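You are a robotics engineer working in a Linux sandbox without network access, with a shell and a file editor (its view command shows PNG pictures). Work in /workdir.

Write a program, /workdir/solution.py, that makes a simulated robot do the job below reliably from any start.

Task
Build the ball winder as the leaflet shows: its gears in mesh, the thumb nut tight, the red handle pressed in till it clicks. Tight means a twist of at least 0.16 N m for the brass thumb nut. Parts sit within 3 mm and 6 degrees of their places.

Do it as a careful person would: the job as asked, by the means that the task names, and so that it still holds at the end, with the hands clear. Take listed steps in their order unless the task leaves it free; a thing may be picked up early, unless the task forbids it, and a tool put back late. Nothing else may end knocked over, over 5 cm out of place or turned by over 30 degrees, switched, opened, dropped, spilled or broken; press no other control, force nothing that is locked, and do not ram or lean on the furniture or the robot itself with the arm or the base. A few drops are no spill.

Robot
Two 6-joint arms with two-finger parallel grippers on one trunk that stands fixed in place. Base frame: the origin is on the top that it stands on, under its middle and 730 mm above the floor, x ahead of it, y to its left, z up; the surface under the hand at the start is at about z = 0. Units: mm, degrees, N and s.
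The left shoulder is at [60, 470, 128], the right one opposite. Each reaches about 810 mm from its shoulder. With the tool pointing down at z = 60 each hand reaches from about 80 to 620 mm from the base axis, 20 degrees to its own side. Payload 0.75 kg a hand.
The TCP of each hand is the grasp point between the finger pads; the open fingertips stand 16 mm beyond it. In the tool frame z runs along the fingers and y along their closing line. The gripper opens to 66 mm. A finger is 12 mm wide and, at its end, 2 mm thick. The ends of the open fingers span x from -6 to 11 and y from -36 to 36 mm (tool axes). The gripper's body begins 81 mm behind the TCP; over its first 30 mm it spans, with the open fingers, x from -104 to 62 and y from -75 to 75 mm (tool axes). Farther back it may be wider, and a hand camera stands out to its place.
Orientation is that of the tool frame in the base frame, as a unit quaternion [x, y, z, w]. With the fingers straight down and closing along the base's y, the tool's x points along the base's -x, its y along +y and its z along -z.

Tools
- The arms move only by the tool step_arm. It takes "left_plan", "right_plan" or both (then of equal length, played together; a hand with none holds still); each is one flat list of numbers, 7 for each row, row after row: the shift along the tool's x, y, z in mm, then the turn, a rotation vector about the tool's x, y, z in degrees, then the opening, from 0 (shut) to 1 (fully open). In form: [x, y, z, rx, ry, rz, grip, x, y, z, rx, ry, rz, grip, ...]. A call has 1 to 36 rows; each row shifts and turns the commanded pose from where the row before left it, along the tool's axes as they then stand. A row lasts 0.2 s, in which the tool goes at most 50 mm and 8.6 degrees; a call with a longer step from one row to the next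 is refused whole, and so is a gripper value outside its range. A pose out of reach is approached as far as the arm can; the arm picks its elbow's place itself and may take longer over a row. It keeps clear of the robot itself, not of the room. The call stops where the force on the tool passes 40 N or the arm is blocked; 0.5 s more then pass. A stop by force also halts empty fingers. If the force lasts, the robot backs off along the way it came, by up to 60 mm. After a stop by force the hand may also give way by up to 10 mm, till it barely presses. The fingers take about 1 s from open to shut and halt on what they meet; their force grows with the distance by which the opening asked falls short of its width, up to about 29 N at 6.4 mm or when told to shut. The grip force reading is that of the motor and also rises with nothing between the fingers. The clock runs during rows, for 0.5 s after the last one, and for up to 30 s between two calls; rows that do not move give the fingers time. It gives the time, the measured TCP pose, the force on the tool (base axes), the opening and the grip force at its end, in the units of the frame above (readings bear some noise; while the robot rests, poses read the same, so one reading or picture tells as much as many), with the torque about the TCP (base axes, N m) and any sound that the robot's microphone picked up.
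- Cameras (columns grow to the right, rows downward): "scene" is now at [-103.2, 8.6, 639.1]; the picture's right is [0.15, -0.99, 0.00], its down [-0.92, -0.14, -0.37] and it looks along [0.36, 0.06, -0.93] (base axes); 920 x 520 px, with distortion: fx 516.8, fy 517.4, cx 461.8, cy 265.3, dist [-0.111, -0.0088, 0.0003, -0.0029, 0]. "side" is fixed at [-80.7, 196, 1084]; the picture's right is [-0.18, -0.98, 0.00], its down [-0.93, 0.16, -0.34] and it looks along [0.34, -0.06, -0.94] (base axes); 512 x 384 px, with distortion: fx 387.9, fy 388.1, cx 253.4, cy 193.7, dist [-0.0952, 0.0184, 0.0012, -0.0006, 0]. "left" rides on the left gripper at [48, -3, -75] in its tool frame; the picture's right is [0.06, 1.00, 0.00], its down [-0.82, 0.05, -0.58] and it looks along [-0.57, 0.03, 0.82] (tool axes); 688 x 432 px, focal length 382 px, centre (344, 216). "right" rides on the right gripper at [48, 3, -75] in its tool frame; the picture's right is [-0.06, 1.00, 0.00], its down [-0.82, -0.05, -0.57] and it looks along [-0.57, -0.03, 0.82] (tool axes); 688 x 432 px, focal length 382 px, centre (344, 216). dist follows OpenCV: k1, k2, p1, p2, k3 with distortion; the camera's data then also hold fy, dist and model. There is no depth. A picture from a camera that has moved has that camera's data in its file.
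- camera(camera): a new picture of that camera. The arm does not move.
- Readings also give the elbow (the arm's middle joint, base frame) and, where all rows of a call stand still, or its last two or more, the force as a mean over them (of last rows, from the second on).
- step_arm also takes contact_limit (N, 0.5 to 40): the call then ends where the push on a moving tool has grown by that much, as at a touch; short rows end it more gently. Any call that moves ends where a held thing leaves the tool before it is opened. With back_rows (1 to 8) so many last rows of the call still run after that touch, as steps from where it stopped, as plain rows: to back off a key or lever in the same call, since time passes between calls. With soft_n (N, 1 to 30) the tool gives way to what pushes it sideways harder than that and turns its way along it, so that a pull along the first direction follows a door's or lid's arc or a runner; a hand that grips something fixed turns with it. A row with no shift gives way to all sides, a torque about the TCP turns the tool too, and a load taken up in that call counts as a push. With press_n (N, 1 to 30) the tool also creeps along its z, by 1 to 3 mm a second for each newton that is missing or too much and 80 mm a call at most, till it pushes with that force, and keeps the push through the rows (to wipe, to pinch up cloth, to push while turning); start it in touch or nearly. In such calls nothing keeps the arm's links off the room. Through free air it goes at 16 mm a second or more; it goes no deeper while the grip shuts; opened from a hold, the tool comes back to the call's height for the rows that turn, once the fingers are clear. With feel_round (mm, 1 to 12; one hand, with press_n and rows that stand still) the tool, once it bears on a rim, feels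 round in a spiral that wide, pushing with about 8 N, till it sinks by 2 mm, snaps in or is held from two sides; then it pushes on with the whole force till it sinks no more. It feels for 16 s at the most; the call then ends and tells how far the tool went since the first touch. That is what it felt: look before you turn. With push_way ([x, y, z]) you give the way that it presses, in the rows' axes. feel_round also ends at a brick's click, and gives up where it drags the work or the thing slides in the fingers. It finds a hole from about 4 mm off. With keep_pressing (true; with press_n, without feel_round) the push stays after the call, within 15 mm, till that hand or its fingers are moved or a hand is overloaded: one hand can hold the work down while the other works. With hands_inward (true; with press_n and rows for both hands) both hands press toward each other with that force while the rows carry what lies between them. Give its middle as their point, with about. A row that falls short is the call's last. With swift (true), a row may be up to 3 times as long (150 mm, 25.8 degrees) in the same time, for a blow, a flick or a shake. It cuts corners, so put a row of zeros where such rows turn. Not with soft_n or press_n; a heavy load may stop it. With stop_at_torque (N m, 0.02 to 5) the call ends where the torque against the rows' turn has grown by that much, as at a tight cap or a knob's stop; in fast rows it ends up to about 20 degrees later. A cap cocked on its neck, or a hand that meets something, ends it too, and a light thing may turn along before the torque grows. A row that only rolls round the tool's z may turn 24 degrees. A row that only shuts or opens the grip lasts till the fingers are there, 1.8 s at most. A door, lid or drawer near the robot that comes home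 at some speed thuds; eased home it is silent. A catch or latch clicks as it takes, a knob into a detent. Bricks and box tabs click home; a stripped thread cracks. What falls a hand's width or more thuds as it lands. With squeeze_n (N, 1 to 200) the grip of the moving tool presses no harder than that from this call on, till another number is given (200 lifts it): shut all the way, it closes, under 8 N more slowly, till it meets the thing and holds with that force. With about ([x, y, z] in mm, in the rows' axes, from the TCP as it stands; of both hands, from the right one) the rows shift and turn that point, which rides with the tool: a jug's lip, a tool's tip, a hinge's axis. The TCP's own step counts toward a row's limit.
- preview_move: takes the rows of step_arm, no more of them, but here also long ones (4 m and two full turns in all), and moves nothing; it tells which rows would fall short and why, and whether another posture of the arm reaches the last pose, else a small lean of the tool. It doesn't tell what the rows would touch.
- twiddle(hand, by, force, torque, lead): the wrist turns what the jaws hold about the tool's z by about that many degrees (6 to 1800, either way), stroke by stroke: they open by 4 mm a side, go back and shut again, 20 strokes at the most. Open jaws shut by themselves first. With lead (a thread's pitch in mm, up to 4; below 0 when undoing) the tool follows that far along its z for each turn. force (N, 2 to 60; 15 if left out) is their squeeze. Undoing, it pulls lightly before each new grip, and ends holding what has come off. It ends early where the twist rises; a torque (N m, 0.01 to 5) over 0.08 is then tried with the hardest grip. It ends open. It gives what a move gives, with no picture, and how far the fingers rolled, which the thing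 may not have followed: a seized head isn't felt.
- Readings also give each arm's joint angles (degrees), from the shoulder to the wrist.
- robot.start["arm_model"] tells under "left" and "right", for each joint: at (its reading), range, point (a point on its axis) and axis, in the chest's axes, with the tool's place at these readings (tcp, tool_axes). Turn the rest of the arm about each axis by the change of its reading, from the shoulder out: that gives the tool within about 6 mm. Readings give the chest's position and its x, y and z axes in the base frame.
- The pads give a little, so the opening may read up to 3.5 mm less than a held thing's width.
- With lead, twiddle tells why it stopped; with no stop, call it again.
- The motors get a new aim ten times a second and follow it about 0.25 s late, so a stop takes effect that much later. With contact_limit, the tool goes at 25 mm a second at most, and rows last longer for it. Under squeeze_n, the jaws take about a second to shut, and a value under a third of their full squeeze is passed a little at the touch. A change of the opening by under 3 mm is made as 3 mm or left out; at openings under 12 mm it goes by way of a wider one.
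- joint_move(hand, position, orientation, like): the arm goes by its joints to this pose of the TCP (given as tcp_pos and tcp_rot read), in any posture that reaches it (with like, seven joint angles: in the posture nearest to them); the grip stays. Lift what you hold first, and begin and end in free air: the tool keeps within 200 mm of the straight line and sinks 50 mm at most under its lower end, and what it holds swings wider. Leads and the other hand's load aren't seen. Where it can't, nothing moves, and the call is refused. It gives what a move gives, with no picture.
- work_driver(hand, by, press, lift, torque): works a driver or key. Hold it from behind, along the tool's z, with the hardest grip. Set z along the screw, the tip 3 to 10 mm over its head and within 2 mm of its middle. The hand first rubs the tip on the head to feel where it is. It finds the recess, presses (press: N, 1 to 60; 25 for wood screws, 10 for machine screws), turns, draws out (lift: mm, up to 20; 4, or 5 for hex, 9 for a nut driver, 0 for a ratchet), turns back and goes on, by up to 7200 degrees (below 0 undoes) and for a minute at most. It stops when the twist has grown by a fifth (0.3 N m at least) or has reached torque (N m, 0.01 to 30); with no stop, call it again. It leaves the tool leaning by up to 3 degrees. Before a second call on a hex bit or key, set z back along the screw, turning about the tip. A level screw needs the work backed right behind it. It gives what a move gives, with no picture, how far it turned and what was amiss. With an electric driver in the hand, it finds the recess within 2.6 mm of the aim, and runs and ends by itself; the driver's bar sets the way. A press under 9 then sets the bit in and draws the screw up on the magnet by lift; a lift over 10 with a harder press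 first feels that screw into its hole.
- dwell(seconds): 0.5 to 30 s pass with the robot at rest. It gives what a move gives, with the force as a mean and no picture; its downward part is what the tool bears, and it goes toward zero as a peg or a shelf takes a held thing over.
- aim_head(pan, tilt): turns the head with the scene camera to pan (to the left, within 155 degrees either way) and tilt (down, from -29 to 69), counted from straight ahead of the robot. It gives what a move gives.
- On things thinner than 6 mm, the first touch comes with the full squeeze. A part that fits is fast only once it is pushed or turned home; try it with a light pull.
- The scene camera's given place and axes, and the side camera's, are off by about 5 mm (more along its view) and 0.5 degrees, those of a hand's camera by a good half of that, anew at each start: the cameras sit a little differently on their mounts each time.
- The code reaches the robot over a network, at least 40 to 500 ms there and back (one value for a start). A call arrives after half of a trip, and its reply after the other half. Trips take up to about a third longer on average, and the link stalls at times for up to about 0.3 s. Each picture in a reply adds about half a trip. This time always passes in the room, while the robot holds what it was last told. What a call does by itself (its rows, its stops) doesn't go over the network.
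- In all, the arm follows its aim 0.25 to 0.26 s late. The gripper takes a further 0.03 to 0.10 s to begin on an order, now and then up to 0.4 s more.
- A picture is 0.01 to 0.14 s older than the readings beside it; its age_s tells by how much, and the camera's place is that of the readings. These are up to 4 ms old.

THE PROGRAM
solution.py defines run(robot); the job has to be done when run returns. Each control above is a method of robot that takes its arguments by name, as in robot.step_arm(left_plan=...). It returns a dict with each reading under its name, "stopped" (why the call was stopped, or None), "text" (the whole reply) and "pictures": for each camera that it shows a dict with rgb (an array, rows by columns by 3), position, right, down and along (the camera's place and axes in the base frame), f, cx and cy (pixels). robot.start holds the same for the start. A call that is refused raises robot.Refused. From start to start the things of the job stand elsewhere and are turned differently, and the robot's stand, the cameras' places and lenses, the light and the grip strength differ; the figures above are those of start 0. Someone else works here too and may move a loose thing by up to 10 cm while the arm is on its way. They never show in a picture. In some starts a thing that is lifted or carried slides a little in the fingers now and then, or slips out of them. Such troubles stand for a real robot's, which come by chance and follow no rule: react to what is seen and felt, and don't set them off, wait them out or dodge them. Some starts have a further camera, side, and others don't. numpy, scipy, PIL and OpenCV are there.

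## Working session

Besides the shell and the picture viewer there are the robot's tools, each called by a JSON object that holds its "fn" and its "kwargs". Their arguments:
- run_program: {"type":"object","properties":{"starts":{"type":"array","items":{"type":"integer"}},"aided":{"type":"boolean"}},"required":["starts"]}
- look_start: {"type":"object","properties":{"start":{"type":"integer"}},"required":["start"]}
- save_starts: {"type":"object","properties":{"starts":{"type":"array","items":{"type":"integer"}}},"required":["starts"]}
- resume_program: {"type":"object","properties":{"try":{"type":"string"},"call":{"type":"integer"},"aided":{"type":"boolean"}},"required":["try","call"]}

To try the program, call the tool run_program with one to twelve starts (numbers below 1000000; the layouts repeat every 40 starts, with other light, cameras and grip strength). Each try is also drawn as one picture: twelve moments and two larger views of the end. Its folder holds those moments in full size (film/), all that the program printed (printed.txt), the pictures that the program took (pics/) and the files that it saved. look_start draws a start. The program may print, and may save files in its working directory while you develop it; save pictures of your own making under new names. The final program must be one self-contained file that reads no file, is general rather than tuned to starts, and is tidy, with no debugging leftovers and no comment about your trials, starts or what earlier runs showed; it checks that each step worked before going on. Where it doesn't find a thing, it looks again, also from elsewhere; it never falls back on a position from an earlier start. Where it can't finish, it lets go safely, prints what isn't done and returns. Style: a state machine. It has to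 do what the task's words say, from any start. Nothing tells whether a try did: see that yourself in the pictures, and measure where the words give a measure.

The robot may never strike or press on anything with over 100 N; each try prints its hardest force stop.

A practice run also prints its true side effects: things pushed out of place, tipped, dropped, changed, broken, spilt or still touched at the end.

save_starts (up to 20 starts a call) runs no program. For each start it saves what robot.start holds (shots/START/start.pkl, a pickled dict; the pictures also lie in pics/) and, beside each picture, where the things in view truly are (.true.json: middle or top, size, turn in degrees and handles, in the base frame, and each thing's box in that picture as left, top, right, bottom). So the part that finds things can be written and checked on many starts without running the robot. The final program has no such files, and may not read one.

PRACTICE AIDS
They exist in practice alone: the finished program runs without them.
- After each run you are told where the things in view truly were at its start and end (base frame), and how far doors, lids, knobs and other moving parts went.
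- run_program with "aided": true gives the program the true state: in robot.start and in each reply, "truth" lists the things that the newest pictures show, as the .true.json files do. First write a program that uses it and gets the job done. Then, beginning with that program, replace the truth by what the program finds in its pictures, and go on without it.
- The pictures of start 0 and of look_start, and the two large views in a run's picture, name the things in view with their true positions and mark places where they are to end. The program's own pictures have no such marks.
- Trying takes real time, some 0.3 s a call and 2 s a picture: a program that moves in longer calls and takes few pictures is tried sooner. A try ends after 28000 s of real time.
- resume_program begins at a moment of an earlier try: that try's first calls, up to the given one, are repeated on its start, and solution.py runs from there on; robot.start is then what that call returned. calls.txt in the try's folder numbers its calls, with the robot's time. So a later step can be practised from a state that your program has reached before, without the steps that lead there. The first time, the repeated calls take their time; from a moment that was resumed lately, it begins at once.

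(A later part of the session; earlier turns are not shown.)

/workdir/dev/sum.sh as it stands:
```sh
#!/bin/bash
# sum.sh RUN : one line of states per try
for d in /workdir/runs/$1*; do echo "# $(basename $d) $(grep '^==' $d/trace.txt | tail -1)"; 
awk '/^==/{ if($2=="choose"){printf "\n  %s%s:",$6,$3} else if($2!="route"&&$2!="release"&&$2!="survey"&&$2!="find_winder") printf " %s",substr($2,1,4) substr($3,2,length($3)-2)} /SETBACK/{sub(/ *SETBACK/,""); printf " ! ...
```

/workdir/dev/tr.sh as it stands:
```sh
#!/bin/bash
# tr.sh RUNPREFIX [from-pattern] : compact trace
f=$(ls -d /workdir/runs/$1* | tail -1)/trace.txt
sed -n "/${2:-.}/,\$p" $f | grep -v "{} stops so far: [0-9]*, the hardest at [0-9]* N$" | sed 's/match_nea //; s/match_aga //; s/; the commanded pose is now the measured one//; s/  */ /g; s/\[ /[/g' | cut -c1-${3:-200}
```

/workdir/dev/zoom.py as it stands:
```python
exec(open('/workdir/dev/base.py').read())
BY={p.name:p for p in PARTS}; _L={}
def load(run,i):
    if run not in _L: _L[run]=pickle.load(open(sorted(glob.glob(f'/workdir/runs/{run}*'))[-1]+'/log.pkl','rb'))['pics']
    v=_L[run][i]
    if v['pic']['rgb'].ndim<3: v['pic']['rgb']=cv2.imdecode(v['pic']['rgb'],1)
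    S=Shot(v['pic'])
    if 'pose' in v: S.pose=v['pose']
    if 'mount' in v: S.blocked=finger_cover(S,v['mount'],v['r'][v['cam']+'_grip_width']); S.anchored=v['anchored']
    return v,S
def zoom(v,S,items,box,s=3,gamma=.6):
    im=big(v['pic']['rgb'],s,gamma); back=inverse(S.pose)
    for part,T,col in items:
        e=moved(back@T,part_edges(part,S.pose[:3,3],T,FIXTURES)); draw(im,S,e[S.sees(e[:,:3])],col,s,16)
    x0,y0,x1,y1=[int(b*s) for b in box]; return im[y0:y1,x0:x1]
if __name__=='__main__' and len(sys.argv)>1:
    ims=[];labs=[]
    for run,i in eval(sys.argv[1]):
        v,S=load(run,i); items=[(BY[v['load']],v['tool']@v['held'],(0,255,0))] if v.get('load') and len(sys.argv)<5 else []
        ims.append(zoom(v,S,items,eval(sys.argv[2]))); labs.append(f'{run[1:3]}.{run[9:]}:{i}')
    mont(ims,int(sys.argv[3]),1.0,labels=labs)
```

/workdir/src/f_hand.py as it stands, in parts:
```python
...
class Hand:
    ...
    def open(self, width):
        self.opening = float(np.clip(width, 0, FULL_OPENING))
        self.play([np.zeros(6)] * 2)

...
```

```bash
cd /workdir && dev/sum.sh 024; dev/tr.sh 024_start62 "== choose.*thumb" 220 | head -120
```

```text
# 024_start50 == finish [284] t=557.9 real=776  left

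  small[7]: appr14 take19 alig24 ente28 lowe33 veri42
  spindle[45]: appr45 take49 alig54 ente58 lowe63 veri71
  crank[74]: appr81 take85 alig90 ente94 lowe100 veri110
  thumb[113]: appr113 take118~ set_123
  thumb[130]: appr130 take134 alig140 ente144 scre151~~ tigh202 veri209
  handle[214]: appr214 take218~ hand228 sigh242 ente245 pres250 <snap> veri256
  yarn[259]: appr259 take263 sigh269 ente272 pres276 veri281 fini284
# 024_start57 == finish [292] t=517.5 real=730  left

  small[7]: appr14~ take18~ alig24 ente28 lowe34 veri42
  spindle[45]: appr45 take49 alig54 ente58 lowe63 veri72
  crank[75]: appr82 !! the crank wheel is not where it was!! reco84 sear88
  crank[90]: appr90 take94 alig99 ente103 lowe110 veri120
  thumb[123]: appr123 take127 alig132 ente136 scre142~~ tigh206 veri210
  handle[215]: appr215
  handle[220]: appr220 take224 hand232 sigh249 ente252 pres258 <snap> veri264
  yarn[267]: appr267 take271 sigh276 ente279 pres284 veri289 fini292
# 024_start61 == finish [318] t=681.0 real=929  left

  small[7]: appr14 take18~ alig23 ente27 lowe33 veri42
  spindle[47]: appr47 take51 alig56 ente60 lowe66 veri74
  crank[78]: appr85 take89 alig97 ente101 lowe107 veri117
  thumb[120]: appr120~ take124~ set_129
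  thumb[136]: appr136 take140 alig145 ente149 scre155~~ tigh210 veri214~
  handle[219]: appr219 take223 hand229 sigh243 ente246 pres251 <snap> veri257
  yarn[260]: appr260 take264 sigh269 ente272 pres277 veri282
  yarn[285]: appr285 take289 pres293 veri298
  yarn[301]: appr301 take306 pres309 veri314 fini318
# 024_start62 == give_up [419] t=909.3 real=948 thumb nut right

  small[7]: appr14~ take18~ alig23 ente27 lowe34 veri43
  spindle[46]: appr46 take50 alig55 ente59 lowe64 veri74
  crank[77]: appr84~ take88~ alig94 ente98 lowe104 veri113
  thumb[116]: appr116 take121 alig128 ente133 scre140 !! the fingers missed the thumb nut!! reco153 sear157
  thumb[159]: !! there is no way to grasp the thumb nut!! reco159 sear163
  thumb[178]: appr179 !! there is no way to grasp the thumb nut!! reco181 sear185~ !! the thumb nut is nowhere to be seen!! reco217 sear221~ !! the thumb nut is nowhere to be seen!! reco253 sear257~ !! the thumb nut is nowhere to be seen!! reco289 sear293~ !! the thumb nut is nowhere to be seen!! reco325 sear329
  thumb[344]: appr345 !! there is no way to grasp the thumb nut!! reco347 sear351~ !! the thumb nut is nowhere to be seen!! reco383 sear387~~~~~~~~ !! the thumb nut is nowhere to be seen!! give419
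# 024_start65 == finish [283] t=514.1 real=751  left

  small[7]: appr14 take18 alig23 ente27 lowe34 veri44
  spindle[47]: appr54 take58~ alig66 ente70 lowe77 veri93
  crank[96]: appr96 take100~ alig106 ente110 lowe116 veri127
  thumb[130]: appr130 take134 alig141 ente145 scre151~ tigh199 veri207
  handle[212]: appr212~ take216~ hand224 sigh241 ente244 pres249 <snap> veri255
  yarn[258]: appr258 take262 sigh267 ente270 pres275 veri280 fini283
# 024_start67 == finish [294] t=602.8 real=841  left

  small[7]: appr14 take18 alig23 ente27 lowe33 veri44
  spindle[47]: appr47 take51 alig56 ente60 lowe66 veri93
  crank[96]: appr103~ take107~ alig112 ente116 lowe122 veri132
  thumb[135]: appr135 take140 alig146 ente151 !! the thumb nut does not show in the fingers!! reco155 sear159
  thumb[161]: appr161 take165 scre168 tigh213 veri217
  handle[224]: appr224 take229 hand235 sigh251 ente254 pres259 <snap> veri266
  yarn[269]: appr269 take273 sigh278 ente281 pres286 veri291 fini294
# 024_start72 == finish [308] t=534.1 real=752  left

  small[7]: appr14 take18 alig25 ente30 lowe36 veri45
  spindle[48]: appr48 take52 alig58 ente62 lowe68 veri83
  crank[86]: appr93~ take97~ alig103 ente107 lowe113 veri122
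  thumb[125]: appr125 take129 alig135 ente139 scre145~~~ tigh213 veri219
  handle[224]: appr224 take228 set_233
  handle[239]: appr239 take243 hand251 sigh265 ente268 pres273 <snap> veri280
  yarn[283]: appr283 take287 sigh292 ente295 pres300 veri305 fini308
# 024_start77 == finish [262] t=468.8 real=671  left

  small[7]: appr14 take18~ alig23 ente28 lowe34 veri42
  spindle[45]: appr52 take56 alig61 ente65 lowe72 veri81
  crank[84]: appr84 take88 alig93 ente97 lowe102 veri111
  thumb[114]: appr114 take118~ alig123 ente127 scre133~~ tigh181 veri188~
  handle[193]: appr193 take197 hand203 sigh218 ente221 pres226 <snap> veri231
  yarn[234]: appr234 take239 sigh245 ente248 pres254 veri259 fini262
== choose [116] t=209.3 real=293 thumb nut right
== approach [116] t=209.3 real=296 thumb nut left
 [119] pic 39 l d=1.5/0.2 at [165.5 181.9 77.6] w 46.4
 match_lyi thumb nut q0.69 [168.1 185.3 3.9] tilt 18.5 yaw 90.1
 [120] settle 0x [-0.3 0.6 -0.1] F [1.3, -2.4, 5.4]
 [121] pic 40 l d=0.8/0.0 at [170.1 184.8 44.9] w 46.4
 match_lyi thumb nut q0.67 [168.4 185.4 3.9] tilt 17.7 yaw 90.3
== take [121] t=227.0 real=314 thumb nut left
 [125] settle 2x [0.4 0.1 -1.5] F [8.5, -9.9, -2.7]
 [128] pic 41 l d=0.1/0.0 at [170.1 186.1 52.9] w 26.0
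 thumb nut q0.53 [167.4 185.6 31.6] tilt 18.7 yaw 89.9
== route [128] t=238.1 real=325 thumb nut left
== align [128] t=238.1 real=325 thumb nut left
 [131] pic 42 l d=1.2/0.2 at [4.4 -70.4 121. ] w 26.0
 thumb nut q0.69 [2.1 -73. 99.1] tilt 1.1 yaw -39.7
 [133] pic 43 l d=0.2/0.0 at [0.9 -72.4 115.5] w 26.0
 thumb nut q0.61 [-1.5 -75.2 93.3] tilt 0.4 yaw -40.2
== enter [133] t=255.3 real=346 thumb nut left
 [134] glide to [-0. -74.6 89. ] miss [0.1 0.5 1.3] [-0.1 -0.2 -0.2] F [5.8, -23.5, 0.9]
 [135] glide to [-0. -74.6 87.3] miss [0.4 0.3 -0.6] [-0.2 -0.1 0. ] F [1.1, -3.2, 4.0]
 [136] glide to [-0. -74.6 83.7] miss [0.3 0.5 -1.9] [0.3 0. 0.1] F [-2.7, 13.9, -0.3]
 [137] glide to [-0. -74.6 78.8] miss [-0.1 -0. 2.6] [0.1 0.2 0.1] F [4.8, -14.1, 10.4]
 [138] glide to [-0. -74.6 78.4] miss [-0.3 -0.1 -0.1] [-0. 0. -0.3] F [-1.3, 5.5, 0.9]
 [139] glide to [-0. -74.6 75.3] miss [-0.7 -0. 1.5] [-0.2 0.2 0. ] F [1.4, -1.7, 9.7]
 [140] pic 44 l d=0.2/0.1 at [1.9 -71.6 99.1] w 25.8
 thumb nut q0.61 [-0.1 -74. 77.7] tilt 0.3 yaw -39.9
== screw [140] t=265.3 real=364 thumb nut left
 [142] roll 0 Tz 0.07 j6 126.0 F [-1.6, 6.7, 0.7]
 [143] pic 45 l d=0.1/0.0 at [2.4 -72. 97.4] w 38.8
 thumb nut q0.51 [-0.1 -74.2 78.5] tilt 0.2 yaw -40.0
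 [147] settle 4x [0.2 -1.2 -7.8] F [1.9, -18.6, 3.2]
 [149 t=280.2] step_arm {'stop_at_torque': 0.12} stopped in row 5 (left hand): the held thing left the tool
 [149] roll 290 Tz 0.07 j6 56.0 F [-3.2, 19.1, -4.2]
 [151] roll -99 Tz -0.02 j6 154.0 F [1.0, -8.9, 1.6]
 [152] pic 46 l d=0.3/0.1 at [1.4 -75.8 111.9] w 39.0
 thumb nut q0.72 [-0.4 -74.6 76.9] tilt 0.1 yaw -40.0
 [152] settle 0x [0.7 -1.7 -15.5] F [1.0, -8.9, 1.6]
 SETBACK the fingers missed the thumb nut
== recover [153] t=287.2 real=385 thumb nut left
 [155 t=290.5] step_arm {} left hand out of reach, approached as far as the arm can: row 2 (row 2: the arm is stretched; short by 9.0 mm and 0.0 degrees)
== survey [155] t=290.5 real=387 thumb nut left
 [157] pic 47 overview True [-1.2 7.9 2.9]
 find_part thumb nut q0.71 [18.1 -55.2 37. ] tilt 0.0 yaw -0.0
 find_part handle q0.82 [39.7 232.5 31.6] tilt 89.2 yaw 115.3
 find_part yarn guide q0.99 [118.4 231.3 10.5] tilt 0.7 yaw -3.5
== search [157] t=298.4 real=396 thumb nut left
 [159] pic 48 r d=0.6/0.3 at [18. -58.5 124.9] w 66.0
 find_part thumb nut q0.46 [-28.4 -25.3 49.9] tilt 93.3 yaw 45.6
== choose [159] t=307.1 real=403 thumb nut left
 SETBACK there is no way to grasp the thumb nut
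== recover [159] t=307.1 real=404 thumb nut left
== survey [161] t=311.9 real=407 thumb nut left
 [163] pic 49 overview True [-1.2 8.5 2.9]
 find_part thumb nut q0.71 [18.1 -55.7 37. ] tilt 0.0 yaw -0.0
 find_part handle q0.79 [39.7 232. 31.7] tilt 89.3 yaw 115.3
 find_part yarn guide q1.00 [118.4 230.7 10.6] tilt 0.7 yaw -3.6
== search [163] t=319.7 real=413 thumb nut left
 [165] pic 50 r d=0.7/0.1 at [10.4 -61.9 122.9] w 66.0
 find_part thumb nut q0.29 [9.4 -49.6 37.1] tilt 0.0 yaw -0.0
 [167] pic 51 r d=0.2/0.1 at [24. -61.2 128.7] w 66.0
 find_part thumb nut q0.29 [-26.2 -28.5 41.7] tilt 37.9 yaw 43.3
 [169] pic 52 r d=0.2/0.1 at [9.1 -56.6 130.3] w 66.0
 find_part thumb nut q0.37 [27. -47.4 51.9] tilt 88.5 yaw -91.6
 [172] pic 53 l d=0.3/0.0 at [-33.5 236.1 130.8] w 65.6
 find_part thumb nut q0.00 [-0. -74.6 70.2] tilt 0.0 yaw 0.0
 [174] pic 54 l d=1.1/0.1 at [64.5 239.4 128.4] w 65.6
 find_part thumb nut q0.00 [-0. -74.6 70.2] tilt 0.0 yaw 0.0
 [176] pic 55 l d=0.2/0.1 at [163. 239.5 127.5] w 65.6
 find_part thumb nut q0.00 [-0. -74.6 70.2] tilt 0.0 yaw 0.0
 [178] pic 56 l d=0.7/0.1 at [-22. 88.2 133.2] w 66.0
 find_part thumb nut q0.55 [1.8 -73. 62.2] tilt 0.1 yaw 0.0
== choose [178] t=359.1 real=446 thumb nut left
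== approach [179] t=365.2 real=452 thumb nut right
 [181] pic 57 r d=0.3/0.1 at [-4.4 -70. 132.4] w 47.0
 match_lyi thumb nut q0.20 [1.3 -72.1 62.2] tilt 0.1 yaw 0.0
 find_part thumb nut q0.45 [9.8 -15.8 49.1] tilt 90.5 yaw -5.3
 SETBACK there is no way to grasp the thumb nut
== recover [181] t=369.5 real=457 thumb nut right
== survey [183] t=374.5 real=460 thumb nut right
 [185] pic 58 overview True [-1.3 8.2 2.9]
 find_part thumb nut q0.58 [17.8 -55. 37. ] tilt 0.0 yaw -0.0
 find_part handle q0.82 [39.8 232.3 31.6] tilt 89.1 yaw 115.3
 find_part yarn guide q1.00 [118.5 231. 10.6] tilt 0.7 yaw -3.3
== search [185] t=378.8 real=464 thumb nut right
 [187] pic 59 r d=0.2/0.1 at [20.3 -58.2 124.3] w 66.0
 find_part thumb nut q0.41 [-27.2 -26.3 50.2] tilt 91.5 yaw 42.7
 [189] pic 60 r d=0.1/0.1 at [5.7 -54.6 129.5] w 66.0
 find_part thumb nut q0.43 [24.6 -36.1 48.2] tilt 84.7 yaw -45.3
 [191] pic 61 r d=0.1/0.0 at [16.1 -63.8 130. ] w 66.0
 find_part thumb nut q0.40 [0.7 -15.1 49.3] tilt 89.8 yaw -4.4
 [194] pic 62 l d=0.1/0.0 at [-35.7 235.3 130.7] w 65.6
 find_part thumb nut q0.00 [-0. -74.6 70.2] tilt 0.0 yaw 0.0
 [196] pic 63 l d=0.1/0.1 at [66.9 239.3 130.3] w 65.6
 find_part thumb nut q0.00 [-0. -74.6 70.2] tilt 0.0 yaw 0.0
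 [198] pic 64 l d=0.1/0.0 at [161.3 236.8 129.5] w 65.6
 find_part thumb nut q0.00 [-0. -74.6 70.2] tilt 0.0 yaw 0.0
 [200] pic 65 l d=0.1/0.0 at [-22.9 90.3 133.3] w 66.0
 find_part thumb nut q0.07 [2.1 -74.6 70.5] tilt 0.0 yaw 0.0
 [202] pic 66 l d=0.2/0.0 at [63.9 87. 127.7] w 65.2
 find_part thumb nut q0.21 [4.1 -59.3 48.1] tilt 83.8 yaw 128.7
 [204] pic 67 l d=0.6/0.1 at [161. 87.3 126.2] w 65.6
 find_part thumb nut q0.00 [-0. -74.6 70.2] tilt 0.0 yaw 0.0
 [207] pic 68 r d=0.6/0.1 at [-37.7 -87.1 123.8] w 66.0
 find_part thumb nut q0.38 [17.4 -46. 49.4] tilt 86.6 yaw -179.1
 [209] pic 69 r d=0.3/0.1 at [66.4 -88.3 129.4] w 66.0
 find_part thumb nut q0.17 [-35.1 -19.8 49.9] tilt 93.9 yaw 90.5
 [211] pic 70 r d=0.2/0.1 at [164. -90.9 130.6] w 66.0
 find_part thumb nut q0.00 [0. -74.6 70.2] tilt 0.0 yaw 0.0
 [213] pic 71 r d=4.5/0.3 at [-33.6 -239.1 134.3] w 66.0
 find_part thumb nut q0.37 [-1. -73.8 77.2] tilt 0.1 yaw 0.0
 [215] pic 72 r d=0.5/0.4 at [61.1 -241.2 128.9] w 66.0
 find_part thumb nut q0.00 [-0. -74.6 70.2] tilt 0.0 yaw 0.0
 [217] pic 73 r LOOSE d=0.0/0.0 at [162.9 -236.6 126.9] w 66.0
 find_part thumb nut q0.00 [0. -74.6 70.2] tilt 0.0 yaw 0.0
 SETBACK the thumb nut is nowhere to be seen
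== recover [217] t=452.3 real=528 thumb nut right
== survey [219] t=456.0 real=530 thumb nut right
 [221] pic 74 overview True [-1.4 7.7 2.9]
 find_part thumb nut q0.54 [17.4 -54.1 37. ] tilt 0.0 yaw -0.0
 find_part handle q0.84 [39.6 232.8 31.7] tilt 88.6 yaw 114.8
```

View /workdir/runs/024_start62/film.png

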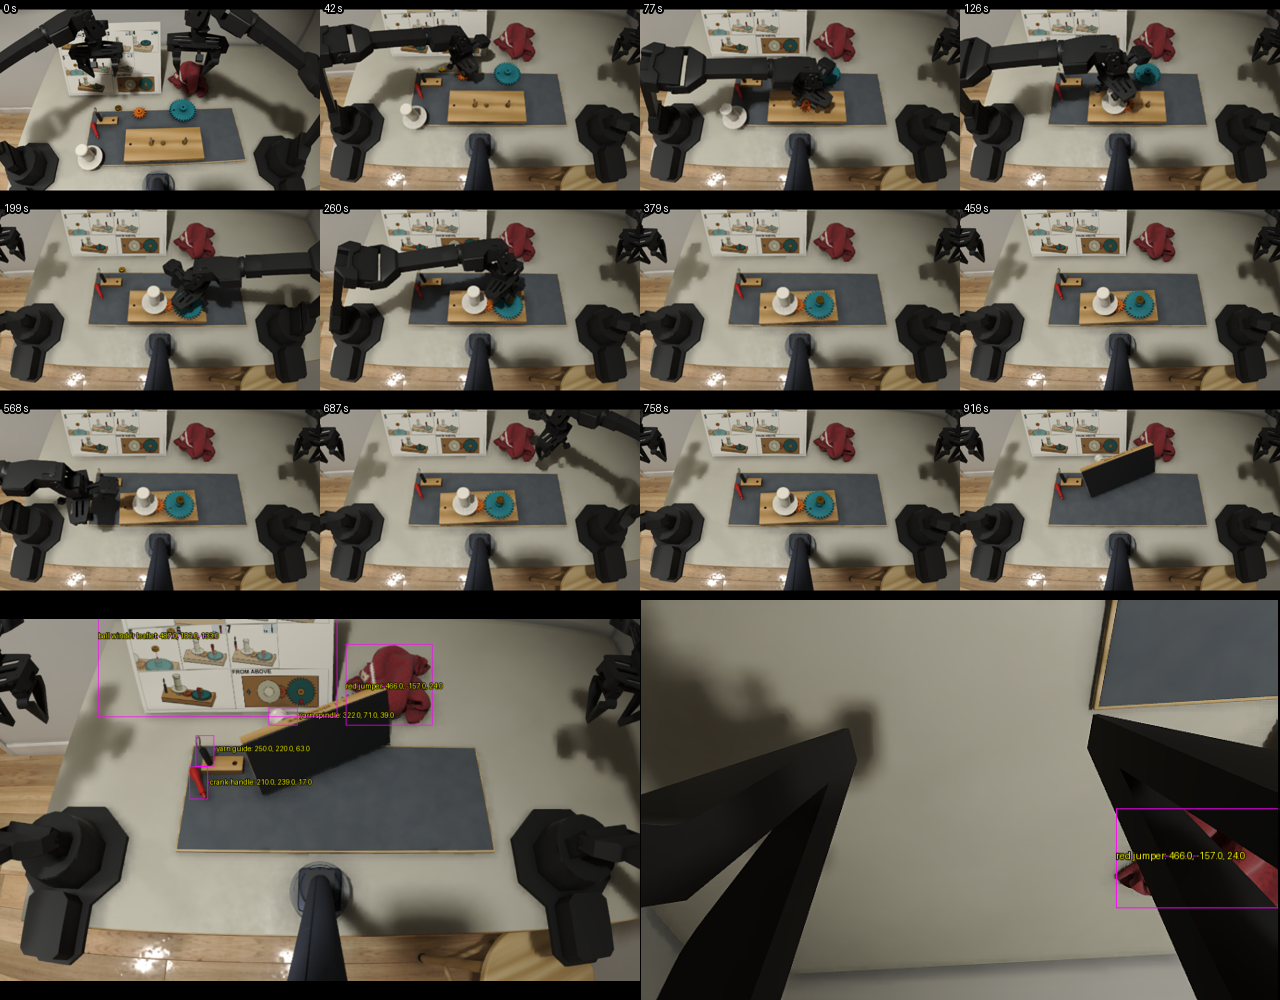

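```bash
cd /workdir && dev/tr.sh 024_start62 "== search .329" 220 | head -90; cat dev/calls.py dev/show.py dev/off.py
```

```text
== search [329] t=693.8 real=742 thumb nut right
 [331] pic 123 r d=0.1/0.0 at [17.4 -56.5 123.4] w 66.0
 find_part thumb nut q0.33 [-28.6 -29.9 52.6] tilt 96.5 yaw 46.9
 [333] pic 124 r d=0.0/0.0 at [8.1 -57.1 129.7] w 66.0
 find_part thumb nut q0.40 [27.3 -48.1 51.4] tilt 86.9 yaw -92.2
 [335] pic 125 r d=0.1/0.0 at [13.5 -63. 130.2] w 66.0
 find_part thumb nut q0.32 [0.3 -16.6 52. ] tilt 91.0 yaw -2.8
 [338] pic 126 l d=0.1/0.0 at [-36.3 236.1 130.4] w 65.6
 find_part thumb nut q0.00 [-0. -74.6 70.2] tilt 0.0 yaw 0.0
 [340] pic 127 l d=0.0/0.0 at [64.5 240.6 128.5] w 65.6
 find_part thumb nut q0.00 [-0. -74.6 70.2] tilt 0.0 yaw 0.0
 [342] pic 128 l d=0.0/0.0 at [164. 234.5 131.4] w 65.6
 find_part thumb nut q0.00 [-0. -74.6 70.2] tilt 0.0 yaw 0.0
 [344] pic 129 l d=0.1/0.0 at [-25.3 92.7 132.9] w 66.0
 find_part thumb nut q0.58 [1.8 -73.3 63.4] tilt 0.2 yaw 0.0
== choose [344] t=736.6 real=777 thumb nut right
== approach [345] t=742.8 real=783 thumb nut right
 [347] pic 130 r d=0.0/0.0 at [-4.7 -69.7 133.6] w 47.0
 match_lyi thumb nut q0.23 [1.2 -72.5 63.4] tilt 0.2 yaw 0.0
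 find_part thumb nut q0.43 [16. -19. 49.7] tilt 90.8 yaw -38.7
 SETBACK there is no way to grasp the thumb nut
== recover [347] t=747.5 real=789 thumb nut right
== survey [349] t=752.8 real=792 thumb nut right
 [351] pic 131 overview True [-1.8 7.9 3. ]
 find_part thumb nut q0.71 [17.6 -55.3 37. ] tilt 0.0 yaw -0.0
 find_part handle q0.81 [40.3 232.1 32.4] tilt 89.1 yaw 115.4
 find_part yarn guide q0.92 [119.3 231.3 10.7] tilt 0.5 yaw -1.0
== search [351] t=757.6 real=796 thumb nut right
 [353] pic 132 r d=0.0/0.0 at [9.9 -59.8 124.1] w 66.0
 find_part thumb nut q0.43 [5.2 -53.1 49.1] tilt 84.8 yaw -178.1
 [355] pic 133 r d=0.0/0.0 at [24.3 -61.1 128.7] w 66.0
 find_part thumb nut q0.29 [7.7 -52. 50.4] tilt 86.1 yaw -90.2
 [357] pic 134 r d=0.1/0.0 at [8. -55.9 131.6] w 66.0
 find_part thumb nut q0.31 [27.3 -46.8 51.5] tilt 89.5 yaw -87.3
 [360] pic 135 l d=0.0/0.0 at [-34.6 236.1 131.4] w 65.6
 find_part thumb nut q0.00 [-0. -74.6 70.2] tilt 0.0 yaw 0.0
 [362] pic 136 l d=0.0/0.0 at [64.8 239.7 128.4] w 65.6
 find_part thumb nut q0.00 [-0. -74.6 70.2] tilt 0.0 yaw 0.0
 [364] pic 137 l d=0.0/0.0 at [163.8 237.6 129.7] w 65.6
 find_part thumb nut q0.00 [-0. -74.6 70.2] tilt 0.0 yaw 0.0
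 [366] pic 138 l d=0.1/0.0 at [-24.6 91.3 135.8] w 66.0
 find_part thumb nut q0.02 [-2.6 -73.8 73.5] tilt 0.0 yaw 0.0
 [368] pic 139 l d=0.0/0.0 at [63.8 87.7 126.5] w 65.2
 find_part thumb nut q0.15 [11.6 -65.7 51.6] tilt 91.4 yaw -95.0
 [370] pic 140 l d=0.1/0.0 at [162.4 87.2 125.5] w 65.6
 find_part thumb nut q0.00 [-0. -74.6 70.2] tilt 0.0 yaw 0.0
 [373] pic 141 r d=0.0/0.0 at [-39.4 -85.9 126. ] w 66.0
 find_part thumb nut q0.36 [14.6 -33.8 53. ] tilt 99.6 yaw -45.9
 [375] pic 142 r d=0.1/0.0 at [64.9 -88. 130.9] w 66.0
 find_part thumb nut q0.16 [13. -49.5 50.1] tilt 90.6 yaw -133.1
 [377] pic 143 r d=0.0/0.0 at [163.7 -86.6 127.4] w 66.0
 find_part thumb nut q0.00 [0. -74.6 70.2] tilt 0.0 yaw 0.0
 [379] pic 144 r d=0.1/0.0 at [-31.9 -240.4 133.1] w 66.0
 find_part thumb nut q0.33 [-1. -73.6 77. ] tilt 0.2 yaw -0.0
 [381] pic 145 r d=0.0/0.0 at [61.3 -238.2 127. ] w 66.0
 find_part thumb nut q0.00 [-0. -74.6 70.2] tilt 0.0 yaw 0.0
 [383] pic 146 r LOOSE d=0.0/0.0 at [162.9 -235.5 128.9] w 66.0
 find_part thumb nut q0.00 [0. -74.6 70.2] tilt 0.0 yaw 0.0
 SETBACK the thumb nut is nowhere to be seen
== recover [383] t=828.1 real=859 thumb nut right
== survey [385] t=831.7 real=861 thumb nut right
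 [387] pic 147 overview True [-1.9 7.2 3. ]
 find_part thumb nut q0.64 [17.4 -54.2 37. ] tilt 0.0 yaw -0.0
 find_part handle q0.81 [40.4 232.8 32.2] tilt 89.0 yaw 115.3
 find_part yarn guide q0.90 [119.4 231.9 10.6] tilt 0.5 yaw -1.8
== search [387] t=834.9 real=865 thumb nut right
 [389] pic 148 r d=0.2/0.0 at [18.7 -57.7 126.5] w 66.0
 find_part thumb nut q0.42 [-28. -27.5 49.8] tilt 92.2 yaw 45.4
 [391] pic 149 r d=0.0/0.0 at [7.8 -54.3 130. ] w 66.0
 find_part thumb nut q0.36 [24.4 -58.3 48.4] tilt 82.3 yaw -128.6
 [393] pic 150 r d=0.0/0.0 at [13.7 -62.9 130.5] w 66.0
 find_part thumb nut q0.27 [0.8 -16.2 51. ] tilt 89.9 yaw -4.2
 [396] pic 151 l d=0.0/0.0 at [-36.8 235.7 130.7] w 65.6
 find_part thumb nut q0.00 [-0. -74.6 70.2] tilt 0.0 yaw 0.0
 [398] pic 152 l d=0.0/0.0 at [64.3 240.6 129.5] w 65.6
 find_part thumb nut q0.00 [-0. -74.6 70.2] tilt 0.0 yaw 0.0
 [400] pic 153 l d=0.1/0.0 at [163.6 237.7 129.1] w 65.6
 find_part thumb nut q0.00 [-0. -74.6 70.2] tilt 0.0 yaw 0.0
 [402] pic 154 l d=0.1/0.1 at [-26.7 88.9 150. ] w 66.0
 find_part thumb nut q0.14 [1.8 -73.2 66.9] tilt 0.1 yaw 0.0
 [404] pic 155 l LOOSE d=0.0/0.0 at [33.5 82.7 127.4] w 66.0
 find_part thumb nut q0.03 [4.9 -44.5 39. ] tilt 19.2 yaw 89.7
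 [406] pic 156 l LOOSE d=0.0/0.0 at [196.2 104.2 110.2] w 65.6
 find_part thumb nut q0.00 [-0. -74.6 70.2] tilt 0.0 yaw 0.0
 [409] pic 157 r LOOSE d=0.0/0.0 at [-39. -86.3 125.3] w 66.0
 find_part thumb nut q0.08 [24.7 -51.1 50.8] tilt 180.0 yaw 0.0
 [411] pic 158 r LOOSE d=0.0/0.0 at [66. -89.3 131.5] w 66.0
 find_part thumb nut q0.00 [1.8 -74.1 75.1] tilt 0.0 yaw -0.0
 [413] pic 159 r LOOSE d=0.0/0.0 at [156.6 -84. 130.1] w 65.0
 find_part thumb nut q0.00 [0. -74.6 70.2] tilt 0.0 yaw 0.0
exec(open('/workdir/dev/base.py').read())
run=sorted(glob.glob(f'/workdir/runs/{sys.argv[1]}*'))[-1]; D=pickle.load(open(run+'/log.pkl','rb'))
for name,k,r,n in D['log']:
    if any(a<=n<=b for a,b in eval(sys.argv[2])) and name=='step_arm':
        side='left' if 'left_plan' in k else 'right'; rows=np.reshape(k[side+'_plan'],(-1,7))
        P=[p for p in D['pics'] if p['call']<n and p['cam']==side and 'tool' in p][-1]
        T=P['tool']@inverse(tcp(P['r'],side))@tcp(r,side); w=r[side+'_grip_width']
        print(n,side[0],len(rows),'sum',rows[:,:3].sum(0).round(1),'tcp',T[:3,3].round(1),'tilt %.0f'%tilt_of(T),'tips',carry(T,[(3,w/2,16),(3,-w/2,16)]).round(1).tolist(),'w',w,'F',r[side+'_force'],(r['stopped'] or '')[:20])
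exec(open('/workdir/dev/base.py').read())
run=sorted(glob.glob(f'/workdir/runs/{sys.argv[1]}*'))[-1]
P=pickle.load(open(run+'/log.pkl','rb'))['pics']; BY={p.name:p for p in PARTS}; ims=[]; idx=list(eval(sys.argv[2]))
for i in idx:
    v=P[i]; v['pic']['rgb']=cv2.imdecode(v['pic']['rgb'],1) if v['pic']['rgb'].ndim<3 else v['pic']['rgb']; S=Shot(v['pic']); im=big(v['pic']['rgb'])
    if 'pose' in v:
        S.pose=v['pose']; back=inverse(S.pose)
        if v['cam']!='scene': S.blocked=finger_cover(S,v['mount'],v['r'][v['cam']+'_grip_width'])
        sol=[s for n,T,q in v['fits'] for s in placed(T,BY[n].solids)]+[s for n,T in v['poses'].items() for s in placed(T,BY[n].solids)]
        e=moved(back,kit_edges(np.vstack([BASE_OUTLINE,moved(v.get("board",np.eye(4)),BOARD_OUTLINE)]),S.pose[:3,3],sol)); draw(im,S,e[S.sees(e[:,:3])],(255,0,255))
        for n,T,q in v['fits']:
            e=moved(back@T,part_edges(BY[n],S.pose[:3,3],T,FIXTURES)); draw(im,S,e[S.sees(e[:,:3])])
    ims.append(im if v['cam']!='scene' else cv2.resize(im,(688,389),interpolation=cv2.INTER_AREA))
mont(ims,int(sys.argv[3]) if len(sys.argv)>3 else 3,float(sys.argv[4]) if len(sys.argv)>4 else 1.0,labels=[f"{i} {P[i]['cam']}" for i in idx])
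import sys,os; _a=sys.argv; sys.argv=sys.argv[:1]
exec(open('/workdir/dev/zoom.py').read()); sys.argv=_a
os.makedirs('/tmp/off',exist_ok=True); os.chdir('/tmp/off')
exec(open('/workdir/dev/dbg.py').read())
def revive(run,call,name,at=None):
    """The job as it stood when a state began, with the readings of call `at`."""
    d=pickle.load(open(glob.glob(f'/workdir/runs/{run}*/log.pkl')[0],'rb')); blob=d['check'][(call,name)]
    START[0]=pickle.loads(blob)['start']
    class R:
        start=START[0]; Refused=RuntimeError
        def camera(s,camera): return dict(pictures={camera:START[0]['pictures'][camera]})
    job=Job(R()); thaw(job,blob)
    job.bench.reading=[r for n,k,r,c in d['log'] if c<=(at or call)][-1]
    return job
```

```bash
cd /workdir && python3 dev/calls.py 024_start62 "[(141,153),(176,178),(399,407)]"; python3 dev/show.py 024_start62 "[45,46,47,48,56,57,129,154,155]" 3 0.75
```

```text
141 l 2 sum [0. 0. 0.] tcp [  2.1 -71.6  98.9] tilt 19 tips [[-18.3, -66.2, 84.9], [12.5, -89.7, 84.6]] w 38.8 F [1.7, -6.0, 1.5] 
142 l 3 sum [0. 0. 0.] tcp [  2.5 -72.   97.4] tilt 19 tips [[-17.9, -66.6, 83.4], [13.0, -90.2, 83.2]] w 38.8 F [-1.6, 6.7, 0.7] 
144 l 9 sum [ 5.7  1.1 -0.1] tcp [ -0.1 -74.1  96.3] tilt 0 tips [[-17.2, -64.5, 80.3], [13.4, -88.3, 80.3]] w 38.8 F [-3.9, 25.8, -5.3] 
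145 l 2 sum [  1.   -0.1 -14.6] tcp [ -0.7 -75.1 102. ] tilt 1 tips [[-17.9, -66.0, 85.9], [13.0, -89.4, 86.2]] w 38.8 F [-2.0, 17.1, -3.0] 
146 l 2 sum [-2.6 -0.3  5.3] tcp [ -1.2 -73.8  90.3] tilt 0 tips [[-18.5, -64.4, 74.4], [12.4, -87.8, 74.2]] w 38.8 F [3.1, -23.8, 2.8] 
147 l 2 sum [  0.1  -1.9 -13.8] tcp [  0.5 -75.3 106.3] tilt 1 tips [[-16.8, -66.3, 90.1], [14.2, -89.6, 90.5]] w 38.8 F [1.9, -18.6, 3.2] 
148 l 2 sum [0. 0. 0.] tcp [ -1.5 -75.1 106.5] tilt 1 tips [[-13.4, -69.9, 90.4], [6.9, -85.5, 90.6]] w 25.6 F [-0.1, -3.7, -0.1] 
149 l 17 sum [0. 0. 0.] tcp [  1.2 -74.5 118.1] tilt 1 tips [[-1.4, -73.6, 102.0], [-1.4, -73.6, 102.0]] w 0.0 F [-3.2, 19.1, -4.2] stopped in row 5 (le
150 l 2 sum [0. 0. 0.] tcp [  0.9 -73.3 118.4] tilt 1 tips [[6.7, -54.7, 102.1], [-10.3, -89.8, 102.6]] w 39.0 F [-3.1, 15.9, -4.6] 
151 l 7 sum [0. 0. 0.] tcp [  1.2 -75.6 112.1] tilt 1 tips [[-18.2, -72.9, 96.0], [19.0, -84.7, 96.4]] w 39.0 F [1.0, -8.9, 1.6] 
153 l 2 sum [0. 0. 0.] tcp [  1.7 -75.5 108.6] tilt 1 tips [[0.9, -78.6, 92.6], [0.9, -78.6, 92.6]] w 0.0 F [3.6, -20.8, 4.3] 
177 l 13 sum [ -50.6 -238.5   -3.6] tcp [-23.8  89.8 133.9] tilt 2 tips [[9.2, 95.9, 118.8], [-56.5, 89.5, 116.9]] w 66.0 F [5.1, 2.3, 10.9] 
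399 l 8 sum [-51.6  84.3   5.2] tcp [163.7 236.8 128.6] tilt 0 tips [[186.3, 260.7, 112.5], [137.0, 217.4, 112.7]] w 65.6 F [-0.2, -0.6, 4.6] 
401 l 13 sum [ -49.7 -239.2   -1.9] tcp [-28.4  91.  150.6] tilt 2 tips [[4.6, 97.0, 135.3], [-61.0, 90.1, 133.7]] w 66.0 F [0.3, 6.9, 33.9] 
403 l 9 sum [-13.4  95.9  21.1] tcp [ 33.4  82.3 127.2] tilt 5 tips [[63.7, 91.6, 108.6], [-0.7, 78.1, 113.9]] w 66.0 F [-19.2, 2.5, 24.9] 
405 l 12 sum [-37.5 122.3   1.4] tcp [196.6 103.3 109.2] tilt 4 tips [[223.3, 124.2, 95.4], [168.0, 89.2, 91.3]] w 65.6 F [2.0, -3.1, 5.2] 
407 l 16 sum [ 259.   254.3 -134.6] tcp [103.6 469.  242.5] tilt 0 tips [[102.1, 501.8, 226.2], [99.0, 436.3, 226.7]] w 65.6 F [1.1, -2.0, -6.6] 
```

View /workdir/view/a.png

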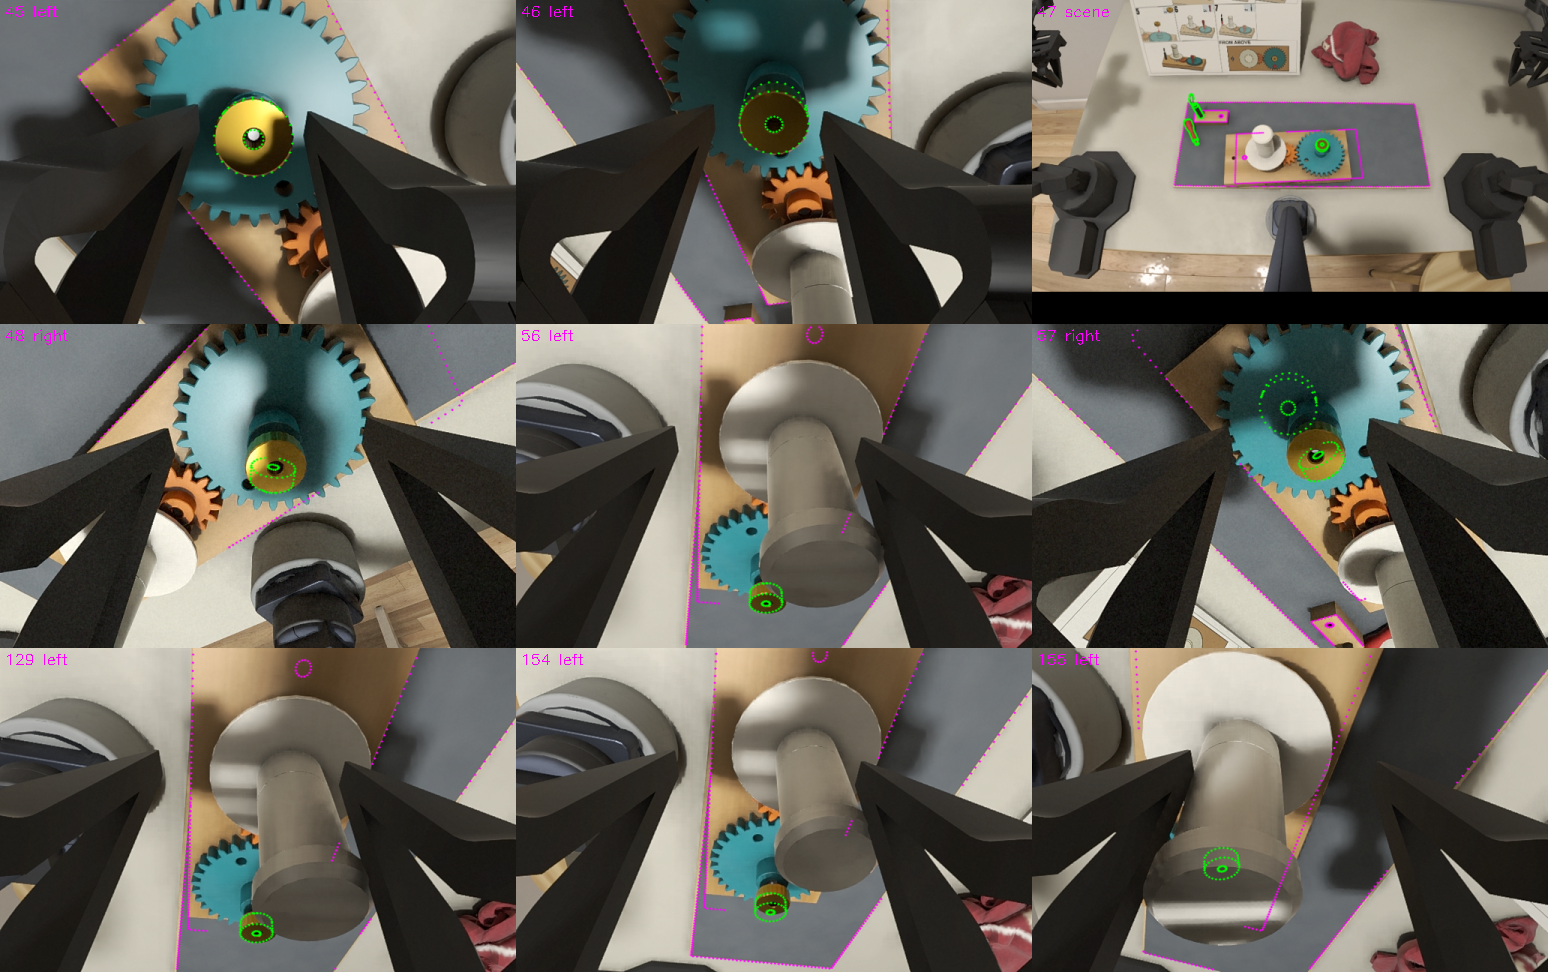

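```bash
cd /workdir && python3 - <<'P'
import pickle,numpy as np
D=pickle.load(open('runs/024_start62/log.pkl','rb'))
for name,k,r,n in D['log']:
    if n in (142,144,145,146,147,148,149,177,201,343,365,399,401,403,405):
        print(n,r['left_tcp_pos'],r['left_joint angles'],r['left_force'],r['left_torque'],r['stopped'])
        if n in(401,403): print(np.reshape(k['left_plan'],(-1,7)).round(1))
for i in (56,129,138,154): print(D['pics'][i]['kit'][:3].round(2).tolist(), {k:v[:3,3].round(0).tolist() for k,v in D['pics'][i]['poses'].items()})
P
ls runs/024_start62/film
```

```text
142 [147.0, -98.2, 92.6] [76.2, 39.2, 0.0, 58.7, 15.8, 70.9, 125.6] [-1.6, 6.7, 0.7] [-0.19, -0.06, 0.07] None
144 [144.5, -100.3, 91.5] [81.6, 55.6, 0.0, 26.2, -0.2, 98.7, 134.3] [-3.9, 25.8, -5.3] [-0.28, 0.08, -0.04] None
145 [143.9, -101.4, 97.2] [81.7, 55.7, 0.0, 24.9, -0.2, 99.4, 135.2] [-2.0, 17.1, -3.0] [-0.15, -0.08, -0.01] None
146 [143.4, -100.0, 85.5] [81.7, 55.7, 0.0, 27.1, -0.1, 98.0, 135.2] [3.1, -23.8, 2.8] [0.28, -0.06, 0.05] None
147 [145.1, -101.6, 101.5] [81.6, 55.7, 0.0, 24.0, -0.1, 99.8, 135.1] [1.9, -18.6, 3.2] [0.22, 0.08, 0.03] None
148 [143.1, -101.4, 101.7] [81.8, 55.7, 0.0, 24.1, -0.1, 100.0, 134.8] [-0.1, -3.7, -0.1] [0.15, 0.07, -0.07] None
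149 [145.8, -100.9, 113.3] [81.5, 55.6, 0.0, 21.9, -0.2, 101.7, 56.1] [-3.2, 19.1, -4.2] [-0.27, 0.01, 0.07] stopped in row 5 (left hand): the held thing left the tool; the commanded pose is now the measured one
177 [116.4, 69.1, 130.3] [83.1, 10.8, 0.0, 95.0, -2.3, 73.9, 2.6] [5.1, 2.3, 10.9] [0.11, -0.04, 0.29] None
201 [202.5, 72.2, 124.9] [70.2, 14.6, 0.0, 90.6, 0.1, 74.9, -0.2] [2.6, -2.3, 7.7] [0.17, 0.27, 0.0] None
343 [112.1, 72.6, 130.2] [83.4, 10.2, 0.0, 95.9, -1.9, 73.8, 2.2] [3.7, 2.0, 9.4] [0.14, 0.03, 0.25] None
365 [112.8, 71.3, 133.1] [83.6, 10.2, 0.0, 95.2, -2.4, 74.3, 3.2] [4.3, 2.5, 10.9] [0.12, 0.04, 0.31] None
399 [293.3, 226.6, 128.0] [46.5, -0.9, 0.0, 110.6, -0.4, 70.3, 1.4] [-0.2, -0.6, 4.6] [0.01, 0.05, 0.02] None
401 [110.7, 68.1, 147.1] [83.8, 9.6, 0.0, 93.4, -2.0, 75.9, 3.7] [0.3, 6.9, 33.9] [0.28, -0.94, 0.69] None
[[ -1.8  -0.2 -25.9   0.2  -2.1   0.1   1. ]
 [  0.2  -0.  -12.1   0.   -0.   -0.    1. ]
 [  3.9 -17.4   3.7  -0.1   0.4   2.7   1. ]
 [ -3.3 -22.3   1.5   0.    0.1   3.4   1. ]
 [ -0.  -29.5   4.3  -0.1   1.    4.5   1. ]
 [ -3.6 -35.6  -0.2  -0.1  -0.1   5.4   1. ]
 [ -7.4 -37.6  -0.1  -0.1  -0.1   5.8   1. ]
 [-10.3 -34.2  -0.   -0.1  -0.1   5.6   1. ]
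 [-11.1 -27.1   0.   -0.1  -0.1   4.5   1. ]
 [ -9.9 -19.7   0.   -0.   -0.    3.4   1. ]
 [ -8.6 -15.    0.1  -0.   -0.    2.6   1. ]
 [  2.4  -0.5  26.8   0.    0.4  -0.1   1. ]
 [  0.    0.    0.    0.    0.    0.    1. ]]
403 [171.3, 65.1, 124.8] [72.7, 14.1, 0.0, 91.5, 4.2, 74.4, -3.2] [-19.2, 2.5, 24.9] [0.27, 0.76, -0.5] None
[[ -2.2   0.8 -31.4   0.2  -2.4  -0.    1. ]
 [ -0.6   0.6 -13.7   0.    0.   -0.    1. ]
 [ -2.   17.5  14.2   0.2   2.2  -2.    1. ]
 [ -3.1  29.7   0.5   0.5   0.4  -3.5   1. ]
 [ -4.9  29.5   0.3   0.5   0.4  -3.5   1. ]
 [ -4.   17.3   0.1   0.3   0.2  -2.1   1. ]
 [  2.9   0.2  27.6   0.    0.4  -0.2   1. ]
 [  0.5   0.3  23.6   0.   -0.   -0.1   1. ]
 [  0.    0.    0.    0.    0.    0.    1. ]]
405 [333.0, 95.5, 107.9] [55.6, 24.1, 0.0, 79.5, -4.0, 78.0, 2.3] [2.0, -3.1, 5.2] [0.26, 0.07, -0.02] None
[[1.0, -0.04, 0.0, 140.03], [0.04, 1.0, 0.0, -15.42], [0.0, 0.0, 1.0, 0.0]] {'small gear': [0.0, 3.0, 38.0], 'spindle': [0.0, 45.0, 38.0], 'crank wheel': [0.0, -75.0, 38.0], 'thumb nut': [18.0, -56.0, 37.0], 'handle': [40.0, 232.0, 32.0], 'yarn guide': [118.0, 231.0, 11.0]}
[[1.0, -0.05, 0.0, 139.53], [0.05, 1.0, 0.0, -16.13], [0.0, 0.0, 1.0, 0.0]] {'small gear': [0.0, 3.0, 38.0], 'spindle': [0.0, 45.0, 38.0], 'crank wheel': [0.0, -75.0, 38.0], 'thumb nut': [18.0, -55.0, 37.0], 'handle': [40.0, 232.0, 32.0], 'yarn guide': [119.0, 231.0, 11.0]}
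[[1.0, -0.05, 0.0, 139.46], [0.05, 1.0, 0.0, -16.01], [0.0, 0.0, 1.0, 0.0]] {'small gear': [0.0, 3.0, 38.0], 'spindle': [0.0, 45.0, 38.0], 'crank wheel': [0.0, -75.0, 38.0], 'thumb nut': [18.0, -55.0, 37.0], 'handle': [40.0, 232.0, 32.0], 'yarn guide': [119.0, 231.0, 11.0]}
[[1.0, -0.05, 0.0, 139.39], [0.05, 1.0, 0.0, -16.69], [0.0, 0.0, 1.0, 0.0]] {'small gear': [0.0, 3.0, 38.0], 'spindle': [0.0, 45.0, 38.0], 'crank wheel': [0.0, -75.0, 38.0], 'thumb nut': [17.0, -54.0, 37.0], 'handle': [40.0, 233.0, 32.0], 'yarn guide': [119.0, 232.0, 11.0]}
00_0s.png
01_42s.png
02_77s.png
03_126s.png
04_199s.png
05_260s.png
06_379s.png
07_459s.png
08_568s.png
09_687s.png
10_758s.png
11_916s.png
```

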